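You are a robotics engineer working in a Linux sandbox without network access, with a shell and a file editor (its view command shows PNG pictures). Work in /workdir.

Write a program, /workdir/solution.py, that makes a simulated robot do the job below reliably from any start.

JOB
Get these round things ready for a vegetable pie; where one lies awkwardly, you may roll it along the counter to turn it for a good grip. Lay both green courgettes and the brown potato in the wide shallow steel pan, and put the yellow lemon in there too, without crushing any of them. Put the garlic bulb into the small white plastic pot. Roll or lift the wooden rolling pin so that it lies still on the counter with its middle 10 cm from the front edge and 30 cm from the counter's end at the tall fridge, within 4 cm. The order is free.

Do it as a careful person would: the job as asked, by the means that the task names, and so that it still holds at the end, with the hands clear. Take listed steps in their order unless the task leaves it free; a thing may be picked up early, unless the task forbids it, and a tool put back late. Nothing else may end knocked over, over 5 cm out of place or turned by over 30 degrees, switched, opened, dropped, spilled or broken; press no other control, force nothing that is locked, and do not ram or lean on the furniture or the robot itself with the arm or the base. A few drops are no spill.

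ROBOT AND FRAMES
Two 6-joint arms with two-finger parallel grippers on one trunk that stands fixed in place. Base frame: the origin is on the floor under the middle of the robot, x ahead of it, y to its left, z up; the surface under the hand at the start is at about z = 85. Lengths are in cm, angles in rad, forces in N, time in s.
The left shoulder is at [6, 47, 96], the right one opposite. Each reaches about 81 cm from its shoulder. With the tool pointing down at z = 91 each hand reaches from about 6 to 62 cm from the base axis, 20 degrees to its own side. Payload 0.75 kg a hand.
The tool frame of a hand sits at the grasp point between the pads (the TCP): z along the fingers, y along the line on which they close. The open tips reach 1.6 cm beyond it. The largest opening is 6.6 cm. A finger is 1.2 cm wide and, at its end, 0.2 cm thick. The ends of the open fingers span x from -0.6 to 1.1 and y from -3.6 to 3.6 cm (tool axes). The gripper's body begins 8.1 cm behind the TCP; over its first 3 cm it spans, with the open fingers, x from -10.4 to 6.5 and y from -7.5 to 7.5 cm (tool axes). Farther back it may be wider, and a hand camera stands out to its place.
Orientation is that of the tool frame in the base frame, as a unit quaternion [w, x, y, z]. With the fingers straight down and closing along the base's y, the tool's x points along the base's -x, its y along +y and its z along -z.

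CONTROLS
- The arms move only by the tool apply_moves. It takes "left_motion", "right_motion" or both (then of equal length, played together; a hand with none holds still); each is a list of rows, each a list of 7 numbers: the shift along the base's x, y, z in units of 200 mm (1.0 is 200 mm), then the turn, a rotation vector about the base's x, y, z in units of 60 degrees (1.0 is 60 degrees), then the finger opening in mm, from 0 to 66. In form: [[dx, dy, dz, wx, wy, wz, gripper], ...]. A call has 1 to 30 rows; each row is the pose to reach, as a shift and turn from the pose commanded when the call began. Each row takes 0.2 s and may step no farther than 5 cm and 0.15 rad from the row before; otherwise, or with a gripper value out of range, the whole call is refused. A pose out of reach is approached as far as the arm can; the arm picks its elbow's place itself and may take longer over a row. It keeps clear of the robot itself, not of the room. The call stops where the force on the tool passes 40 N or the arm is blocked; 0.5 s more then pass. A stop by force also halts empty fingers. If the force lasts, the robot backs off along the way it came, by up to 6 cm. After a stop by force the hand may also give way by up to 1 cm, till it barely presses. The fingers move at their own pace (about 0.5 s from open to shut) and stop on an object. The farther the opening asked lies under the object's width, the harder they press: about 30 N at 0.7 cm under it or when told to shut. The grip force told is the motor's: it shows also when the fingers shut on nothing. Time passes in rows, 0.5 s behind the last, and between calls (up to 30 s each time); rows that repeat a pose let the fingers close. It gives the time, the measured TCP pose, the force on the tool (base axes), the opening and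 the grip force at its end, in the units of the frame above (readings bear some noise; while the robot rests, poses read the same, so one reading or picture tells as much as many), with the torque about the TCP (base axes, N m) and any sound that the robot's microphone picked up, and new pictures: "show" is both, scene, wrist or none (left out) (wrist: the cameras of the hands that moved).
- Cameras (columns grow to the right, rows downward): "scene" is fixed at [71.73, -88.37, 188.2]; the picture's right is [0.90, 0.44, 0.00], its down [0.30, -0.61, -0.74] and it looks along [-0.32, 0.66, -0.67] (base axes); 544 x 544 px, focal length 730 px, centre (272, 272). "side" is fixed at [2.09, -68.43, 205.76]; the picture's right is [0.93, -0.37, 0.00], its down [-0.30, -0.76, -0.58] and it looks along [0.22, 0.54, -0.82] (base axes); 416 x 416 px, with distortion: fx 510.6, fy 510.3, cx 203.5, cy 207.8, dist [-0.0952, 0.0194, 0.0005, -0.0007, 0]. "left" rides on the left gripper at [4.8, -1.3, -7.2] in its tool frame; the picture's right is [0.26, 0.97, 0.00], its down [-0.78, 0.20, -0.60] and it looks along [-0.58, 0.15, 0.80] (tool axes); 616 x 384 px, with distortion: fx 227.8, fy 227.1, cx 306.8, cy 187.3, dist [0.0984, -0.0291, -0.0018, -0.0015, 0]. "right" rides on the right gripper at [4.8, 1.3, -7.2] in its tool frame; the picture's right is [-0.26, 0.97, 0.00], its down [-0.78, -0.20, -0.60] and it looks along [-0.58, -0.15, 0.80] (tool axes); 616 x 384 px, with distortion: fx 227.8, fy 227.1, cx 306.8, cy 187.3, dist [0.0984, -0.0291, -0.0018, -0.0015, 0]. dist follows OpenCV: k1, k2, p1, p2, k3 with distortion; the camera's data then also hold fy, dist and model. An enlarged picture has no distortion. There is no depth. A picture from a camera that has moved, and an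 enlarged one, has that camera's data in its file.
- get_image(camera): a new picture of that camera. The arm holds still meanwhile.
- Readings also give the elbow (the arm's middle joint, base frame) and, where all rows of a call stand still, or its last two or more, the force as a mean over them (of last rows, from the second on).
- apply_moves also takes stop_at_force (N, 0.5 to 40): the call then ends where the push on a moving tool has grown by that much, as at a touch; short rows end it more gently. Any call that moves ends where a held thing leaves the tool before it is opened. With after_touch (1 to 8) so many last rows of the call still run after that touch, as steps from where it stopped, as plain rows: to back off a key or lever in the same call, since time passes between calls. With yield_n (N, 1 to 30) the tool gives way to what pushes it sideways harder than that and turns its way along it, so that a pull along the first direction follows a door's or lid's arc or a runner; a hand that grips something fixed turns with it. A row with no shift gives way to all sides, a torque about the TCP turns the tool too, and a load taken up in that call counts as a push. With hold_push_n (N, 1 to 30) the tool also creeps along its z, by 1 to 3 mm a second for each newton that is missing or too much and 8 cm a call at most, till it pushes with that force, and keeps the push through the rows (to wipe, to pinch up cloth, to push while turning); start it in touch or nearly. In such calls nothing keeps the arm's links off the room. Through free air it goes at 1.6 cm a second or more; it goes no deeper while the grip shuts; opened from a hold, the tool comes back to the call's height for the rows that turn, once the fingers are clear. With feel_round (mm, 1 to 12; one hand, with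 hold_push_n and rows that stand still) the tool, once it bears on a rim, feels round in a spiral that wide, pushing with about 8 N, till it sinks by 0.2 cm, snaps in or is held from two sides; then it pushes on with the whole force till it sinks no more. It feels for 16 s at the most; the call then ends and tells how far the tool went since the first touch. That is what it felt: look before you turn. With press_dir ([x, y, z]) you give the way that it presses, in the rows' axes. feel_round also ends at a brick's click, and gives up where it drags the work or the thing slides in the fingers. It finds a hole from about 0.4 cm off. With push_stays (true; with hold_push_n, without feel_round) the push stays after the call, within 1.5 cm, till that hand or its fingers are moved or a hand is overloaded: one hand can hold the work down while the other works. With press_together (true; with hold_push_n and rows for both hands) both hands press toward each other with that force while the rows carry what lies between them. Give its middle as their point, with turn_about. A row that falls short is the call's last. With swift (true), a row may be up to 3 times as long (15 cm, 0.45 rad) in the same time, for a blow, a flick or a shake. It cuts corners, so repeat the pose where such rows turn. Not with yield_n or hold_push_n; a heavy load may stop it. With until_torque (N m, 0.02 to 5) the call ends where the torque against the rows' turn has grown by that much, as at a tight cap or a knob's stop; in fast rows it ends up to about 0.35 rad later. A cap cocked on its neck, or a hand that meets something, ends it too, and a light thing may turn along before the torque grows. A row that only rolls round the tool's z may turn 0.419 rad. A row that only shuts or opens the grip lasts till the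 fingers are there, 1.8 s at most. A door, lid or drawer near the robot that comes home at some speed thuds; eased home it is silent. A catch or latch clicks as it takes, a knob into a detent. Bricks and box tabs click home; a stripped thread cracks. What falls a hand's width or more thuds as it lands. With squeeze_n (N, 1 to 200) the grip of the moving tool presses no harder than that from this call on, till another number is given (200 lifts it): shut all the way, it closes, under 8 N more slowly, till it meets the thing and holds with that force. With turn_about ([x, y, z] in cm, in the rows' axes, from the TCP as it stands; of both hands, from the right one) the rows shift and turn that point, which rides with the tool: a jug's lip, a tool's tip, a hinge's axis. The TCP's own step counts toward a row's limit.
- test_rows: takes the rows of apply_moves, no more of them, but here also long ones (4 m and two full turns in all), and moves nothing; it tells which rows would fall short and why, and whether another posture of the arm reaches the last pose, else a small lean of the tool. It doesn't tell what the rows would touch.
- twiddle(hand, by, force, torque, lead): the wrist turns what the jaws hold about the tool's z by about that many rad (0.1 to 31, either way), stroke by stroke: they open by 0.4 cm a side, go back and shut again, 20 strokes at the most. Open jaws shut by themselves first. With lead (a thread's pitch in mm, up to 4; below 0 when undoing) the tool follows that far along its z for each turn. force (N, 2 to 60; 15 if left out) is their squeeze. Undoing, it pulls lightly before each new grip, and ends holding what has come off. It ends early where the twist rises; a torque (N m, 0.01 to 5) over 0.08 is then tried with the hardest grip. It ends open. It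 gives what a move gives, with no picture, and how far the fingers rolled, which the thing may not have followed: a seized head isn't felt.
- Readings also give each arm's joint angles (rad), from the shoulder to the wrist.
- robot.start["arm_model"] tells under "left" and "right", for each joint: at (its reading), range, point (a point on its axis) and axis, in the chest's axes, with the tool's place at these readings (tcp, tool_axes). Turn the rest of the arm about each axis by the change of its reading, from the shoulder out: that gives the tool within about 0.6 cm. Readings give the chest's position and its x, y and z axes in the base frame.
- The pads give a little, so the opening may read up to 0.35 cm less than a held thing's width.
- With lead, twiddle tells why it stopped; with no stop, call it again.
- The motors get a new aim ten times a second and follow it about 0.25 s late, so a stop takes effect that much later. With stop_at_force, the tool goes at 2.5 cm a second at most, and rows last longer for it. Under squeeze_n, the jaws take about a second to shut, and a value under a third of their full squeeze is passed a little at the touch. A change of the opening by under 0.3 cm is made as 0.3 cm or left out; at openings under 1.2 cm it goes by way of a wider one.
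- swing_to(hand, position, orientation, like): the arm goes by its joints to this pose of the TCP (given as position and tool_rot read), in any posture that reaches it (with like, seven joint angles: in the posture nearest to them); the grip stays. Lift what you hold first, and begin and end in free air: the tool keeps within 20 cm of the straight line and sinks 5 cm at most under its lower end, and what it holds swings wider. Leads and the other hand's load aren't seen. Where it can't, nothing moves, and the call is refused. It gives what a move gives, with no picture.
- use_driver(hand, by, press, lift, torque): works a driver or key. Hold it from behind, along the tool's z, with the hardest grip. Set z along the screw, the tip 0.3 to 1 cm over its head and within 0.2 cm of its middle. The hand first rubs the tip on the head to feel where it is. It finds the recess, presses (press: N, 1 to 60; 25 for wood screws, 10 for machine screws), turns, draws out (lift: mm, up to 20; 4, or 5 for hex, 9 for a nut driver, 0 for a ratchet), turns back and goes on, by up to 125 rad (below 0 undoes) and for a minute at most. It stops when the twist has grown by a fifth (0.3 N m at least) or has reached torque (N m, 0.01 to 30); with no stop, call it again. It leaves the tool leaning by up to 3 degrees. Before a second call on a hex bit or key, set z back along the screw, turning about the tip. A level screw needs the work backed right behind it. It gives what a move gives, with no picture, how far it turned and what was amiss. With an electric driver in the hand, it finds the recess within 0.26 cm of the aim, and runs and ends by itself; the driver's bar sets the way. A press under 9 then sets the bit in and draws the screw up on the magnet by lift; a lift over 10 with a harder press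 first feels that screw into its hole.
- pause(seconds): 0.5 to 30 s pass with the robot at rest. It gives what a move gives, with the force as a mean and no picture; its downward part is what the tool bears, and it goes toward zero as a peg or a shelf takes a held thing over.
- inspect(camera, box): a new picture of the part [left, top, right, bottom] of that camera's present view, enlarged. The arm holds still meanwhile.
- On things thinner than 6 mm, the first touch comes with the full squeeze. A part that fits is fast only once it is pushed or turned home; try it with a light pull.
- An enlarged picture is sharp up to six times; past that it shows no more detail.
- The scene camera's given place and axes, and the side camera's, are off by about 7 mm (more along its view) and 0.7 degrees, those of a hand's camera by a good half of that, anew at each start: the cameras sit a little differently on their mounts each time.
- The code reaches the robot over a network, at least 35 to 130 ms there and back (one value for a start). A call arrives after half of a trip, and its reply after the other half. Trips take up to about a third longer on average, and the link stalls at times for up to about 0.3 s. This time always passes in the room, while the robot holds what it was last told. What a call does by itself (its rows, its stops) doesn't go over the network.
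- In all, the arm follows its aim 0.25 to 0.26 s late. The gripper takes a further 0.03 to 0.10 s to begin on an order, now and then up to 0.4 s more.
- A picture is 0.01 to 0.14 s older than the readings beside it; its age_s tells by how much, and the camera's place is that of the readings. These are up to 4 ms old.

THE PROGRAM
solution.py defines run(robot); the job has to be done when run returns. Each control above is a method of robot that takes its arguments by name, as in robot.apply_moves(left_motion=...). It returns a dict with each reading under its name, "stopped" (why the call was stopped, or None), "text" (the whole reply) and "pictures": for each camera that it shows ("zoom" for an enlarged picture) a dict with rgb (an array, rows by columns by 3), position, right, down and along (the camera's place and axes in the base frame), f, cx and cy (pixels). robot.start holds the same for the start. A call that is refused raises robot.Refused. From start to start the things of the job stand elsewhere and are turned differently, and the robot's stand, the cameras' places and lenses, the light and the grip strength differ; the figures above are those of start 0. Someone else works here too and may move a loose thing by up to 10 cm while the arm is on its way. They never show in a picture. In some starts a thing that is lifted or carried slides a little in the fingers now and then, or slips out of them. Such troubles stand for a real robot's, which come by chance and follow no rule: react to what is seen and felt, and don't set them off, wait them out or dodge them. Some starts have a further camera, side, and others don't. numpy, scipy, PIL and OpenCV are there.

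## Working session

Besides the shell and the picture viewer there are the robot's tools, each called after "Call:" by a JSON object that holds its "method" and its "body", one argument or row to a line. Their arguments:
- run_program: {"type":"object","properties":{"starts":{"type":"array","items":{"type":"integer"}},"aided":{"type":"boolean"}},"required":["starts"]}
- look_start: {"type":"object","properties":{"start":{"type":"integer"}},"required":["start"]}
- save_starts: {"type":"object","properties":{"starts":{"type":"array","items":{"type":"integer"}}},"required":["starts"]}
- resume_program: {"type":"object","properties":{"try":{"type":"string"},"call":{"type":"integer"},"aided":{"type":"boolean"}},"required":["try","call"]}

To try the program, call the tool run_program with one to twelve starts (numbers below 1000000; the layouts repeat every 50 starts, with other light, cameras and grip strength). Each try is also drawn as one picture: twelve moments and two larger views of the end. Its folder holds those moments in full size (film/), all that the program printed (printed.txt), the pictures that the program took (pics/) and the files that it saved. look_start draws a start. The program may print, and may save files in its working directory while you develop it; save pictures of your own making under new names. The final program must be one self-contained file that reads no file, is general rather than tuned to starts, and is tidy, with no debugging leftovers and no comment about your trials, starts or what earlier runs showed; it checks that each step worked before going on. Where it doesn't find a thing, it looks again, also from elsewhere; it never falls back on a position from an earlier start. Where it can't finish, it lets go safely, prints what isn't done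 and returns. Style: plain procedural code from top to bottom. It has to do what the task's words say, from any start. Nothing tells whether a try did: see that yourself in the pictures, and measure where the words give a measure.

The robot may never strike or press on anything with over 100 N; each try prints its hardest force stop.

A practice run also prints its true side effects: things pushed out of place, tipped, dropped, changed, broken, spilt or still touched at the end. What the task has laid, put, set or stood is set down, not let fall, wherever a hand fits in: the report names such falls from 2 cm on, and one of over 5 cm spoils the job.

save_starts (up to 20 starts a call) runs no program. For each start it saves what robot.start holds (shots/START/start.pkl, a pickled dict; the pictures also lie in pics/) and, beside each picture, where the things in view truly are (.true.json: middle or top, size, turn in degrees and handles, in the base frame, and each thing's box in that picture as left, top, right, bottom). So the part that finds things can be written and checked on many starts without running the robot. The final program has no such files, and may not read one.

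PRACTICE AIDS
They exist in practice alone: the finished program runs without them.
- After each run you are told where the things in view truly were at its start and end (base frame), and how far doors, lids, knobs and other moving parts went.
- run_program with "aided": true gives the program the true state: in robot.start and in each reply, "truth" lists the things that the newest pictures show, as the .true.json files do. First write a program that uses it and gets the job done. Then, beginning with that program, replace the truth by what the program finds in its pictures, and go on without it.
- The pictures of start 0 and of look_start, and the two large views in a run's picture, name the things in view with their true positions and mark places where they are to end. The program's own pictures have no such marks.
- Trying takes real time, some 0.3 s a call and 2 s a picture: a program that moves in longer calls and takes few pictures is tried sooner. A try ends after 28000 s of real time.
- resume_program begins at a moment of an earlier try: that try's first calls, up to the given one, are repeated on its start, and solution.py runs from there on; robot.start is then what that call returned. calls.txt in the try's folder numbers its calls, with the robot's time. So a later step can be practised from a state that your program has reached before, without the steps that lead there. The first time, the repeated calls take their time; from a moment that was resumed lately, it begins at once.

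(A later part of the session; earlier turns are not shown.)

View /workdir/dev/a.jpg

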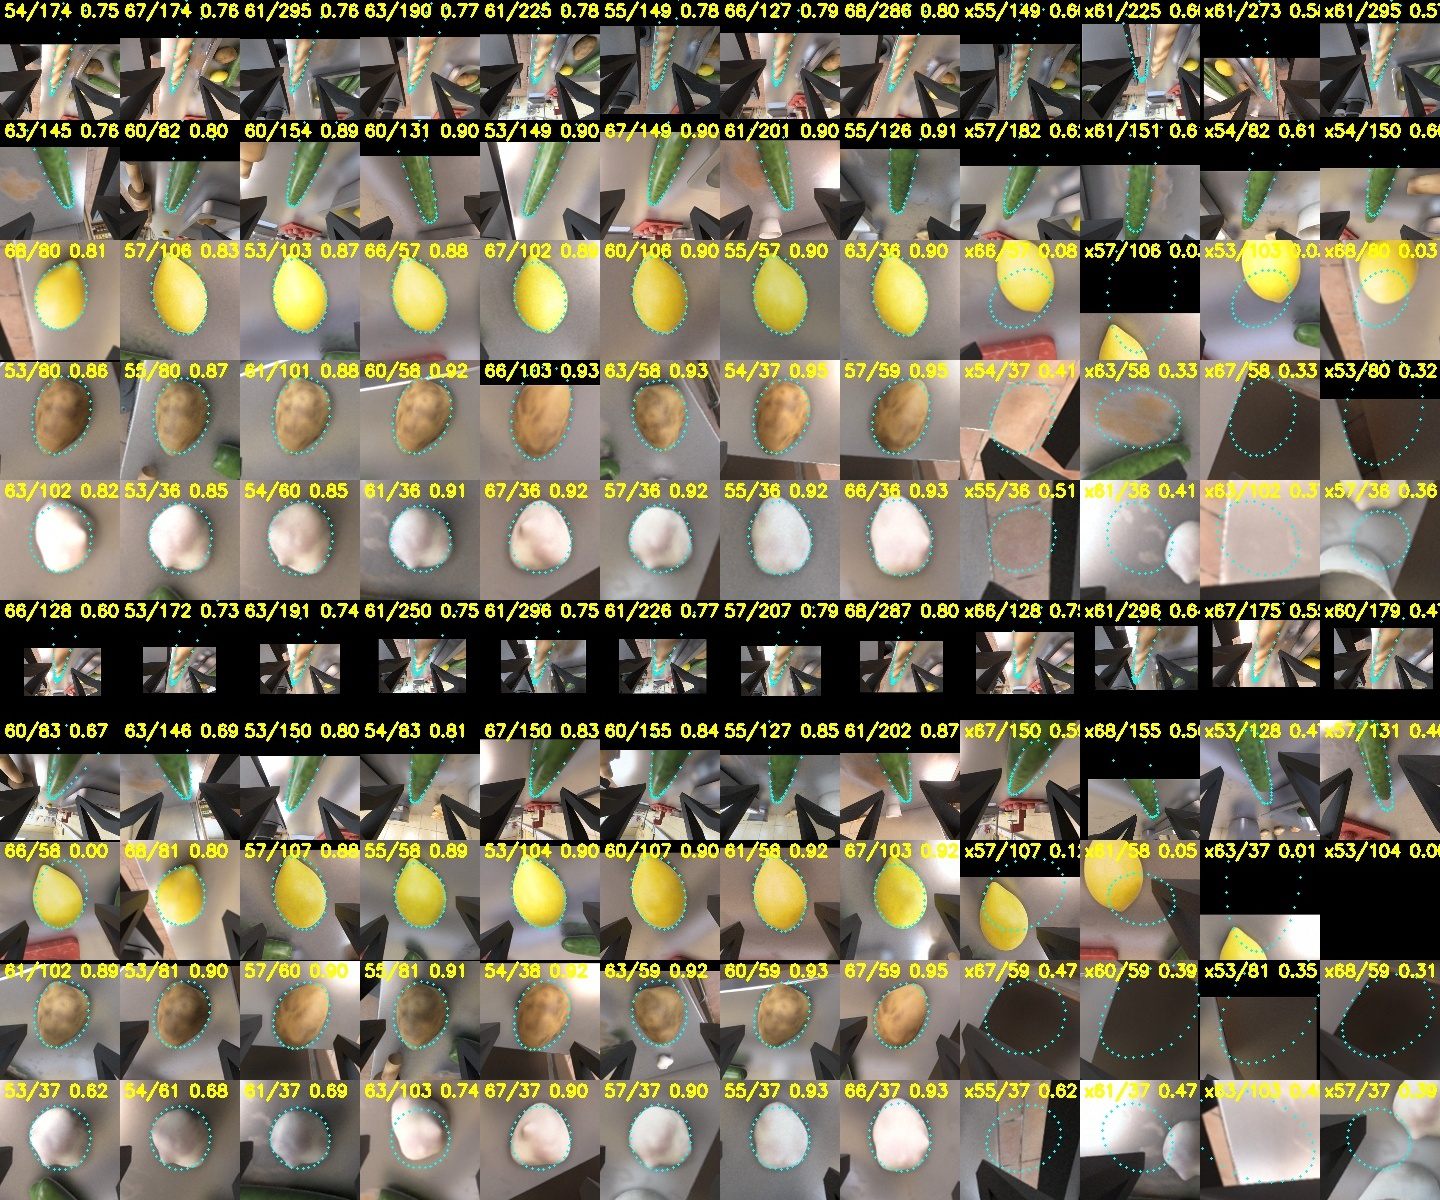

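```bash
cd /workdir; ls dev runs; wc -l dev/p_*.py; cat dev/p_0_head.py dev/p_1_camera.py
```

```text
dev:
a.jpg
b.jpg
build.sh
c.jpg
cal.pkl
common.py
data.py
explore2.py
m1.jpg
m2.jpg
mont.py
old_find.txt
p_0_head.py
p_1_camera.py
p_2_find.py
p_3_plan.py
p_4_move.py
p_5_look.py
p_6_act.py
pnp.py
sol.py
t_cal.py
t_col.py
t_find.py
t_gap.py
t_hand.py
t_log.py
t_plan.py
t_scene.py
t_show.py
t_tau.py
tail_fric.py
tail_truth.py
tips.py

runs:
002_start0
003_start1
003_start10
003_start2
003_start3
003_start4
003_start5
003_start6
003_start7
003_start8
003_start9
004_start0
004_start1
005_start0
005_start1
006_start0
006_start1
006_start2
007_start2
008_start0
008_start1
008_start2
008_start9
009_start10
009_start13
009_start15
009_start16
009_start19
009_start3
009_start4
009_start7
010_start53
010_start54
010_start55
010_start57
010_start60
010_start61
010_start63
010_start66
010_start67
010_start68
   92 dev/p_0_head.py
  115 dev/p_1_camera.py
  219 dev/p_2_find.py
  315 dev/p_3_plan.py
  141 dev/p_4_move.py
   50 dev/p_5_look.py
   95 dev/p_6_act.py
 1027 total
"""Puts courgettes, potato and lemon in the pan, the garlic in the pot and the rolling pin on its mark.

Lengths are in cm, angles in rad. A pose of a hand is [x, y, z, yaw, roll, pitch], with the fingers
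pointing down at roll = pitch = 0. A spot of a thing is [x, y, z, yaw] of its middle.
"""
from collections import Counter
from types import SimpleNamespace

import cv2
import numpy as np
from scipy.optimize import least_squares
from scipy.spatial.transform import Rotation

HANDS = ("left", "right")
TOP = 85.0            # height of the counter
CLEAR = TOP + 13      # a height of the TCP that is clear of all things
TIP = 1.6             # the fingertips' reach beyond the TCP
UP = np.array([0.0, 0.0, 1.0])
DOWN = Rotation.from_matrix(np.diag([-1.0, 1.0, -1.0]))

PAN_RIM, PAN_FLOOR = TOP + 6.5, TOP + 0.4
PAN_HALF = (15.7, 12.65)      # half length and width to the middle of the flange
POT_RIM, POT_RADIUS = TOP + 6.1, 4.45

SHOULDERS = {"left": np.array([6.0, 47, 96]), "right": np.array([6.0, -47, 96])}
WRIST, ARM = 20.0, 60.58      # from the TCP back to the wrist; from the shoulder to the wrist of the straight arm
EASY_REACH, REACH = 56.5, 59.2
WRIST_BEND = 2.13             # a little short of the joint's end
WIDEST = 6.6                  # opening of the fingers
PITCHES = np.radians([12, 0, -12, -22, -30, -37])
ROLLS = np.radians([-20, -10, 0, 10, 20])
TOUCH = 12.0                  # an upward force that friction alone does not read as
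LEEWAY = 0.4                  # a vegetable that is brushed rolls aside
EASY, RELAY, NEVER = 6.0, 2.0, 1000.0     # costs

# half: half the length; radius: half the width; height: of the middle (of the rim for vessels);
# hue, saturation: its colours; contrast: of a clear edge; slack: how well it keeps to its shape
KINDS = {
    "pan": dict(half=16.3, radius=13.2, height=6.5, hue=None, contrast=4, slack=0.3),
    "pot": dict(half=4.5, radius=4.5, height=6.1, hue=None, contrast=8, slack=0.3),
    "rolling pin": dict(half=20, radius=2.6, height=2.6, grip=2.45, squeeze=30, hue=(15, 50), saturation=0.14, contrast=8, slack=0.3),
    "courgette": dict(half=10, radius=2.1, height=2.1, grip=2.4, squeeze=18, hue=(68, 150), saturation=0.14, contrast=8, slack=0.35),
    "lemon": dict(half=3.7, radius=2.7, height=2.6, grip=2.5, squeeze=15, hue=(42, 70), saturation=0.22, contrast=10, slack=0.35),
    "potato": dict(half=3.7, radius=2.8, height=2.4, grip=2.45, squeeze=15, hue=(20, 46), saturation=0.12, contrast=8, slack=0.5),
    "garlic": dict(half=2.3, radius=2.3, height=2.1, grip=2.6, squeeze=12, hue=None, contrast=8, slack=0.5),
}
VESSELS, LONG = ("pan", "pot"), ("courgette", "rolling pin")
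VEGETABLES = ("courgette", "potato", "lemon")
FOR_PAN = ("first courgette", "second courgette", "potato", "lemon")
MOVABLE = FOR_PAN + ("garlic", "rolling pin")
KIND_OF = {name: "courgette" if "courgette" in name else name for name in ("pan", "pot") + MOVABLE}


# ---------------------------------------------------------------- geometry

def unit(vectors):
    return vectors / np.maximum(np.linalg.norm(vectors, axis=-1, keepdims=True), 1e-9)


def wrap(angle, period=2 * np.pi):
    return (angle + period / 2) % period - period / 2


def grid(*axes):
    """All combinations of the given values, one to a row."""
    return np.stack(np.meshgrid(*axes, indexing="ij"), -1).reshape(-1, len(axes)).astype(float)


def heading(yaw):
    return np.stack([np.cos(yaw), np.sin(yaw), np.zeros_like(yaw)], -1)


def tool_rotation(reading, hand):
    return Rotation.from_quat(np.roll(reading[hand + "_tool_rot"], -1))


def fingertips(reading, hand):
    return reading[hand + "_position"] + tool_rotation(reading, hand).apply([0.25, 0, TIP])


def pan_distance(pan, points, rounding=2.5):
    """Level distance of points from the middle of the pan's flange, below 0 inside."""
    offset = points[..., :2] - pan[:2]
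    local = np.abs(np.stack([offset @ heading(pan[3])[:2], offset @ heading(pan[3] + np.pi / 2)[:2]], -1))
    beyond = local - PAN_HALF + rounding
    return np.linalg.norm(np.maximum(beyond, 0), axis=-1) + np.minimum(beyond.max(-1), 0) - rounding


def resting_height(kind, places, pan):
    """Height of a thing's middle where it lies on the counter or in the pan."""
    in_pan = pan is not None and kind != "pan" and pan_distance(pan, places) < 0
    return np.where(in_pan, PAN_FLOOR, TOP) + KINDS[kind]["height"] + 0 * places[..., 0]


# ---------------------------------------------------------------- cameras

def project(picture, points):
    """Pixel coordinates of points."""
    axes = np.array([picture["right"], picture["down"], picture["along"]])
    local = (np.asarray(points, float) - picture["position"]) @ axes.T
    depth = np.maximum(local[..., 2], 0.1)
    x, y = local[..., 0] / depth, local[..., 1] / depth
    if "dist" in picture:
        k1, k2, p1, p2 = picture["dist"][:4]
        r = np.minimum(x * x + y * y, 2.8)
        gain = 1 + k1 * r + k2 * r * r
        x, y = (x * gain + 2 * p1 * x * y + p2 * (r + 2 * x * x),
                y * gain + 2 * p2 * x * y + p1 * (r + 2 * y * y))
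    return np.stack([picture["f"] * x + picture["cx"],
                     picture.get("fy", picture["f"]) * y + picture["cy"]], -1)


def sample(image, pixels):
    """Interpolated values of an image at an array of pixel coordinates."""
    flat = pixels.reshape(-1, 2).astype(np.float32) - 0.5
    padded = np.zeros((len(flat) // 1024 + 1, 1024, 2), np.float32)
    padded.reshape(-1, 2)[:len(flat)] = flat
    values = cv2.remap(image, padded, None, cv2.INTER_LINEAR, borderMode=cv2.BORDER_REPLICATE)
    return values.reshape(-1, *image.shape[2:])[:len(flat)].reshape(pixels.shape[:-1] + image.shape[2:])


def adjusted(picture, shift, turn=np.zeros(3)):
    """The picture with its camera shifted and turned."""
    rotation = Rotation.from_rotvec(turn)
    axes = {name: rotation.apply(picture[name]) for name in ("right", "down", "along")}
    return {**picture, **axes, "position": picture["position"] + shift}


def finger_shape(reading, hand, length, margin=0.0):
    """For both fingers, the corners of their last `length` cm."""
    fingers = []
    for side in (-1, 1):
        corners = []
        for height in (-margin, min(length, 4.8), length):
            taper = np.clip(height, 0, 4.8)
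            for x in (-0.3 - 0.19 * taper - margin, 0.8 + 0.21 * taper + 0.5 * max(height - 4.8, 0) + margin):
                for y in (-margin, 0.15 + 0.47 * taper + margin):
                    corners.append([x, side * (reading[hand + "_opening"] / 2 + y), TIP - height])
        fingers.append(reading[hand + "_position"] + tool_rotation(reading, hand).apply(corners))
    return fingers


def painted(picture, solids):
    """Mask of the pixels that convex solids cover."""
    mask = np.zeros(picture["rgb"].shape[:2], np.uint8)
    for corners in solids:
        hull = cv2.convexHull(np.round(project(picture, corners) - 0.5).astype(np.int32))
        cv2.fillConvexPoly(mask, hull, 1)
    return mask


def mount_error(readings, hand):
    """How far a hand's camera sits from its nominal place (tool axes), from the fingertips' outline."""
    steps = np.linspace(0.1, 0.9, 9)[:, None]
    points, tangents, sides = [], [], []
    for side in (-1, 1):
        corners = np.array([[1.19, 4.28, TIP - 2], [0.77, 3.3, TIP], [-0.24, 3.3, TIP], [-0.58, 3.3, TIP - 2]])
        corners[:, 1] *= side
        for a, b in zip(corners[:-1], corners[1:]):
            points += list(a + steps * (b - a))
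            tangents += [0.01 * (b - a)] * len(steps)
            sides += [side] * len(steps)
    points, tangents, sides = np.array(points), np.array(tangents), np.array(sides)
    best = np.zeros(3)
    for span, count, reach in ((1.3, 21, 3.0), (0.15, 7, 1.5), (0.05, 5, 1.2)):
        shifts = best + grid(*[np.linspace(-span, span, count)] * 3)
        contrast = 0
        for reading in readings:
            picture, tcp = reading["pictures"][hand], reading[hand + "_position"]
            to_base = tool_rotation(reading, hand).as_matrix().T
            light = np.log(cv2.GaussianBlur(picture["rgb"].max(2).astype(np.float32), (0, 0), 1) + 10)
            along = project(picture, tcp + (points + tangents) @ to_base) - project(picture, tcp + points @ to_base)
            outward = reach * unit(along)[:, ::-1] * [-1, 1] * sides[:, None]
            pixels = project(picture, tcp + (points - shifts[:, None]) @ to_base)
            step = sample(light, pixels + outward) - sample(light, pixels - outward)
            contrast = contrast + np.clip(step, -0.2, 0.9).mean(1)
        best = shifts[contrast.argmax()]
    return best


def fingertip_pixel(hand, opened, shut, first, second):
    """Where the shut fingertips show in a scene picture, from what changed as they shut; None if unclear."""
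    before, after = (cv2.GaussianBlur(p["rgb"].astype(np.float32), (0, 0), 1.2) for p in (first, second))
    after *= np.median((before + 5) / (after + 5))
    changed = np.clip(np.abs(after - before).max(2) / 10, 0, 1) - 0.5

    def covered(length, margin=0.0):
        return painted(second, finger_shape(opened, hand, length, margin) + finger_shape(shut, hand, length, margin))

    inside, around = covered(3.5), covered(2.5, 0.6) & (1 - covered(8))
    left, top, width, height = cv2.boundingRect(inside | around)
    template = (inside / inside.sum() - around / around.sum())[top:top + height, left:left + width]
    _, match, _, place = cv2.minMaxLoc(cv2.matchTemplate(changed, template.astype(np.float32), cv2.TM_CCORR))
    if match < 0.3:
        return None
    return project(second, fingertips(shut, hand)) + place - (left, top)


def scene_error(sightings):
    """The scene camera's shift and turn that best explain (picture, point, pixel) sightings."""
    def misfit(error):
        misses = [(project(adjusted(picture, error[:3], error[3:]), point) - pixel)
                  * np.linalg.norm(point - picture["position"]) / picture["f"] / 0.4
                  for picture, point, pixel in sightings]
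        return np.concatenate(misses + [error[:3] / 0.6, error[3:] / 0.01])
    error = least_squares(misfit, np.zeros(6), x_scale=[1] * 3 + [0.01] * 3).x
    return error[:3], error[3:]
```

```bash
cd /workdir; cat dev/p_2_find.py
```

```text
# ---------------------------------------------------------------- finding things in a picture

def make_view(picture, covered=None):
    """The picture with its colours balanced, its edges, and a mask of what the robot covers."""
    rgb = cv2.GaussianBlur(picture["rgb"].astype(np.float32) / 255, (0, 0), 0.8)
    hsv = cv2.cvtColor(rgb, cv2.COLOR_RGB2HSV)
    covered = np.zeros(rgb.shape[:2], np.uint8) if covered is None else covered
    neutral = (hsv[..., 1] < 0.3) & (hsv[..., 2] > 0.2) & (hsv[..., 2] < 0.9) & (covered == 0)
    grey = np.median(rgb[neutral], 0) if neutral.any() else np.full(3, 0.5)
    balanced = (rgb * (grey.mean() / grey) ** np.clip((1 - rgb) / 0.15, 0, 1)).astype(np.float32)
    lab = cv2.cvtColor(np.clip(balanced, 0, 1), cv2.COLOR_RGB2Lab)
    gradient = (cv2.Sobel(lab, -1, 1, 0) + 1j * cv2.Sobel(lab, -1, 0, 1)) / 4
    slope = np.linalg.norm(gradient, axis=2).astype(np.float32)
    lie = (gradient ** 2).sum(2) / (slope ** 2 + 1e-6)
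    covered = cv2.copyMakeBorder(covered[3:-3, 3:-3], 3, 3, 3, 3, cv2.BORDER_CONSTANT, value=1)
    return {**picture, "hsv": cv2.cvtColor(balanced, cv2.COLOR_RGB2HSV), "lab": lab, "grey": grey.mean(),
            "edges": np.maximum(slope - cv2.blur(slope, (7, 7)) * 0.8, 0), "lie": np.dstack([lie.real, lie.imag]),
            "free": 1 - covered.astype(np.float32)}


def colour_mask(view, kind):
    """How well each pixel suits the kind's colour, from 0 to 1."""
    hue, saturation, value = np.moveaxis(view["hsv"], 2, 0)
    if KINDS[kind]["hue"] is None:
        lightest = {"pan": 0.3, "pot": 0.8, "garlic": 1.2}[kind] * view["grey"]
        return (np.clip((0.3 - saturation) / 0.08, 0, 1) * np.clip(value / lightest, 0, 1) ** 2).astype(np.float32)
    low, high = KINDS[kind]["hue"]
    return (np.clip(np.minimum(hue - low, high - hue) / 4 + 0.5, 0, 1)
            * np.clip((saturation - KINDS[kind]["saturation"]) / 0.1 + 0.5, 0, 1)).astype(np.float32)


def profile(kind, count):
    """Rows (place on the axis, radius, direction) that go round a long thing."""
    radius = KINDS[kind]["radius"]
    if kind == "courgette":
        places = np.linspace(-8.3, 8.3, count // 3)
        radii = radius - 0.4 * (places / 8.3) ** 2
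        ends = [(8.5, 1.65, turn) for turn in np.linspace(-1, 1, count // 6)]
    else:
        places = np.r_[np.linspace(-11.5, 11.5, count // 3), -18.5, -16, 16, 18.5]
        radii = np.where(np.abs(places) < 12.5, radius, 1.15)
        ends = [(19.3, 1.1, turn) for turn in (-0.4, 0, 0.4)] + [(11.2, 2.6, turn) for turn in (-0.8, 0.8)]
    one_side = np.vstack([np.c_[places, radii, np.full(len(places), np.pi / 2)], ends])
    return np.vstack([one_side, one_side * [-1, 1, 1] + [0, 0, np.pi]])


def rims(kind, count):
    """Rows (x, y, z, outward direction) along the edges of a vessel, from the middle of its rim."""
    if kind == "pot":
        turn = np.linspace(0, 2 * np.pi, count, endpoint=False)
        return np.vstack([np.c_[radius * heading(turn[::skip])[:, :2], 0 * turn[::skip] + z, turn[::skip]]
                          for radius, z, skip in ((POT_RADIUS, 0, 1), (3.4, TOP - POT_RIM, 3))])
    rows = []
    for length, width, z, share in ((16.25, 13.25, 0, 10), (15.15, 12.1, 0, 10), (14, 11, 0.4 + TOP - PAN_RIM, 20)):
        for along in np.linspace(-0.8, 0.8, count // share):
            rows += [(length, along * width, z, 0), (-length, along * width, z, np.pi),
                     (along * length, width, z, np.pi / 2), (along * length, -width, z, -np.pi / 2)]
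    return np.array(rows)


def outline(kind, spots, eye, count):
    """Points on the outline of a thing at each of the spots, seen from eye, their outward directions and radii."""
    middle, yaw = spots[..., None, :3], spots[..., None, 3]
    if kind in VESSELS:
        x, y, z, turn = rims(kind, count).T
        points = middle + x[:, None] * heading(yaw) + y[:, None] * heading(yaw + np.pi / 2) + z[:, None] * UP
        return points, unit(np.cross(points - eye, heading(yaw + turn + np.pi / 2))), 1.0
    if kind in LONG:
        place, radius, turn = profile(kind, count).T[..., None]
        core = middle + place * heading(yaw)
        across = unit(np.cross(heading(yaw), core - eye))
        normals = np.cos(turn) * unit(np.cross(core - eye, across)) + np.sin(turn) * across
        return core + radius * normals, normals, radius
    size = np.array([KINDS[kind][name] for name in ("half", "radius", "height")])
    axes = np.concatenate([heading(yaw), heading(yaw + np.pi / 2), 0 * middle + UP], -2)
    toward = (eye - middle) @ axes.swapaxes(-1, -2) / size
    nearness = 1 / np.maximum((toward ** 2).sum(-1, keepdims=True), 1.1)
    turn, across = np.linspace(0, 2 * np.pi, count, endpoint=False)[:, None], unit(np.cross(toward, [1, 0.01, 0]))
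    ball = nearness * toward + np.sqrt(1 - nearness) * (np.cos(turn) * across + np.sin(turn) * unit(np.cross(toward, across)))
    return middle + (ball * size) @ axes, unit((ball / size) @ axes), size[2]


def visible(view, points, pan):
    """1 for points that are in the picture and hidden by neither the robot nor the pan."""
    seen = sample(view["free"], project(view, points))
    if pan is None:
        return seen
    ray = view["position"] - points
    at_rim = points + ray * np.maximum(PAN_RIM - points[..., 2:], 0) / np.maximum(ray[..., 2:], 1)
    return seen * (np.sign(pan_distance(pan, points)) * pan_distance(pan, at_rim) > 0.9)


def edge_frames(view, points, normals):
    """For outline points, how an edge along the outline would lie in the picture, in the form of view["lie"]."""
    across, down = np.moveaxis(unit(project(view, points + 0.1 * normals) - project(view, points)), -1, 0)
    return np.stack([across ** 2 - down ** 2, 2 * across * down], -1)


def likely_spots(view, kind, mask, box, pan):
    """The most promising distinct spots for a thing within box (x from, x to, y from, y to)."""
    half, radius = KINDS[kind]["half"], KINDS[kind]["radius"]
    step = 1.5 if kind == "pan" else 0.7 if half == radius else 1.0
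    places = grid(np.arange(box[0], box[1], step), np.arange(box[2], box[3], step))
    places = np.c_[places, resting_height(kind, places, pan)]
    pixels = project(view, places)
    within = ((pixels > 0) & (pixels < mask.shape[::-1])).all(1)
    if not within.any():
        return []
    scale = view["f"] / np.median(np.linalg.norm(places[within] - view["position"], axis=1))

    def spread(image, cm):
        return cv2.dilate(image, cv2.getStructuringElement(cv2.MORPH_ELLIPSE, (2 * int(cm * scale + 0.5) + 1,) * 2))

    coloured = KINDS[kind]["hue"] is not None
    core = cv2.blur(mask, (int(scale) + 1,) * 2)
    places = places[within & (sample(spread(core, 2) if coloured else core, pixels) > 0.5 * (kind not in VESSELS))]
    yaws = [0.0] if half == radius else np.linspace(0, np.pi, 4 if half < 5 else 24, endpoint=False)
    strength = np.clip(3 * view["edges"] / KINDS[kind]["contrast"], 0, 1)
    blur = 0.35 * step * scale
    edges = cv2.GaussianBlur((strength[..., None] * view["lie"]).astype(np.float32), (0, 0), blur) * max(blur, 1)
    spots, scores = np.zeros((0, 4)), np.zeros(0)
    for yaw in yaws:
        tried = np.c_[places, np.full(len(places), yaw)]
        points, normals, radii = outline(kind, tried, view["position"], 60 if kind == "pan" else 24)
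        evidence = np.minimum((sample(edges, project(view, points)) * edge_frames(view, points, normals)).sum(-1), 1)
        if coloured:
            evidence = (evidence / 2 + sample(mask, project(view, points - 0.4 * radii * normals))
                        - sample(mask, project(view, points + normals)) / 2)
        seen = visible(view, points, pan)
        spots = np.vstack([spots, tried])
        scores = np.r_[scores, (evidence * seen).sum(-1) / np.maximum(seen.sum(-1), 0.6 * seen.shape[-1])]
    chosen = []
    while len(chosen) < (8 if coloured else 20) and scores.size and scores.max() > 0.05:
        chosen.append(spots[scores.argmax()])
        scores[np.linalg.norm(spots[:, :2] - chosen[-1][:2], axis=1) < 2.1] = 0
    return chosen


def fit_outline(view, kind, mask, spot, pan):
    """Moves a spot till the thing's outline lies on edges in the picture. Gives (score from 0 to 1, spot)."""
    spot, slack, swell = spot.copy(), KINDS[kind]["slack"], 0.0
    pitch = max(0.08, 0.6 * np.linalg.norm(spot[:3] - view["position"]) / view["f"])
    offsets = pitch * np.arange(-int(1.5 / pitch) - 5, int(1.5 / pitch) + 6)
    for width in (1.2, 0.9, 0.7, 0.7, 1.5 * slack, 1.5 * slack, 1.5 * slack):
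        points, normals, radii = outline(kind, spot, view["position"], 60)
        points = points + swell * normals
        pixels = project(view, points[:, None] + offsets[:, None] * normals[:, None])
        lab, colour = sample(view["lab"], pixels), sample(mask, pixels)
        change = np.linalg.norm(lab[:, 4:] - lab[:, :-4], axis=2)
        sharpness = np.maximum(change[:, 3:-3] - np.minimum(change[:, :-6], change[:, 6:]), 0)
        aligned = (sample(view["lie"], pixels[:, 5:-5]) * edge_frames(view, points, normals)[:, None]).sum(-1)
        suits = colour[:, 1:-9] * (1 - 0.6 * colour[:, 9:-1] * (KINDS[kind]["hue"] is not None))
        suits = (0.2 + 0.8 * suits) * np.clip(0.15 + 1.1 * aligned, 0, 1)
        strength = sharpness / KINDS[kind]["contrast"]
        best = (np.sqrt(strength) * suits * np.exp(-0.5 * (offsets[5:-5] / width) ** 2)).argmax(1)
        miss = offsets[5:-5][best]
        seen = visible(view, points, pan)
        weight = seen * (np.minimum(strength, 1) * suits)[np.arange(len(best)), best]
        slopes = np.c_[normals[:, :2], (np.cross(UP, points - spot[:3]) * normals).sum(1), np.ones(len(points))]
        weighted = slopes.T * weight / (1 + (miss / width) ** 2)
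        stiffness = np.diag([0.2, 0.2, 0.2, 1000 if kind in VESSELS else 3])
        step = np.linalg.solve(weighted @ slopes + stiffness, weighted @ miss - stiffness[3] * swell)
        spot[[0, 1, 3]] += step[:3]
        spot[2], swell = resting_height(kind, spot[:2], pan), swell + step[3]
    score = (weight * np.exp(-0.5 * (miss / slack) ** 2)).sum() / max(seen.sum(), 0.6 * len(seen))
    info = {}
    if kind not in VESSELS:
        inner = np.vstack([points - share * radii * normals for share in (0.3, 0.6, 0.9)])
        shown = visible(view, inner, pan) + 1e-6
        score *= np.average(sample(mask, project(view, inner)), weights=shown)
        lab = sample(view["lab"], project(view, inner))
        info = dict(lab=np.average(lab, 0, shown), sd=np.sqrt(np.cov(lab[:, 0], aweights=shown)), swell=swell, seen=seen.mean(), grey=view["grey"])
    fit_outline.info = info
    return score * (0.8 + 0.2 * seen.mean()), spot


def sightings(view, kind, box, pan=None, known=(), guesses=()):
    """The (score, spot) fits of a thing within box, best first; the known (kind, spot) things hide what they cover."""
    taken = [outline(other, spot, view["position"], 24)[0] for other, spot in known
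             if other != "pan" and (spot[:3] - view["position"]) @ view["along"] > KINDS[other]["half"] / 2]
    view = {**view, "free": view["free"] * (1 - painted(view, taken))}
    mask = colour_mask(view, kind) * view["free"]
    fits = [(*fit_outline(view, kind, mask, spot, pan), fit_outline.info) for spot in [*guesses, *likely_spots(view, kind, mask, box, pan)]]
    return sorted((fit for fit in fits if box[0] < fit[1][0] < box[1] and box[2] < fit[1][1] < box[3]),
                  key=lambda fit: -fit[0])


def find_corner(view):
    """The spot where the counter's front edge meets its end on the left; its yaw points into the counter."""
    def lines(depths, span, across):
        found = []
        for yaw in np.radians(np.arange(-5, 5.1, 0.5)):
            points = (depths[:, None, None] * heading(yaw + across) + span[:, None] * heading(yaw + np.pi / 2 - across)
                      + TOP * UP)
            pixels = project(view, points)
            lab = sample(view["lab"], pixels)
            change = np.linalg.norm(lab[4:] - lab[:-4], axis=2)
            sharpness = change[3:-3] - np.minimum(change[:-6], change[6:])
            seen = sample(view["free"], pixels[5:-5])
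            found.append((np.clip(sharpness / 8, 0, 1) * seen).sum(1) / np.maximum(seen.sum(1), len(span) / 2))
        return np.array(found), depths[5:-5], np.radians(np.arange(-5, 5.1, 0.5))

    def strong_peaks(strength):
        padded = np.pad(strength, 4)
        return [i for i in range(len(strength))
                if strength[i] >= padded[i:i + 9].max() and strength[i] > max(0.35, 0.7 * strength.max())]

    strength, depths, yaws = lines(np.arange(14, 46, 0.2), np.arange(-45, 45, 0.5), 0)
    peaks = strong_peaks(strength.max(0))
    if not peaks:
        return None
    front, yaw = depths[peaks[-1]], yaws[strength[:, peaks[-1]].argmax()]
    strength, depths, _ = lines(np.arange(30, 85, 0.25), front + np.arange(1, 40, 0.5), np.pi / 2)
    peaks = strong_peaks(strength[np.abs(yaws - yaw) < 0.02].max(0))
    if not peaks:
        return None
    return np.r_[front * heading(yaw) + depths[peaks[0]] * heading(yaw + np.pi / 2) + TOP * UP, yaw]
```

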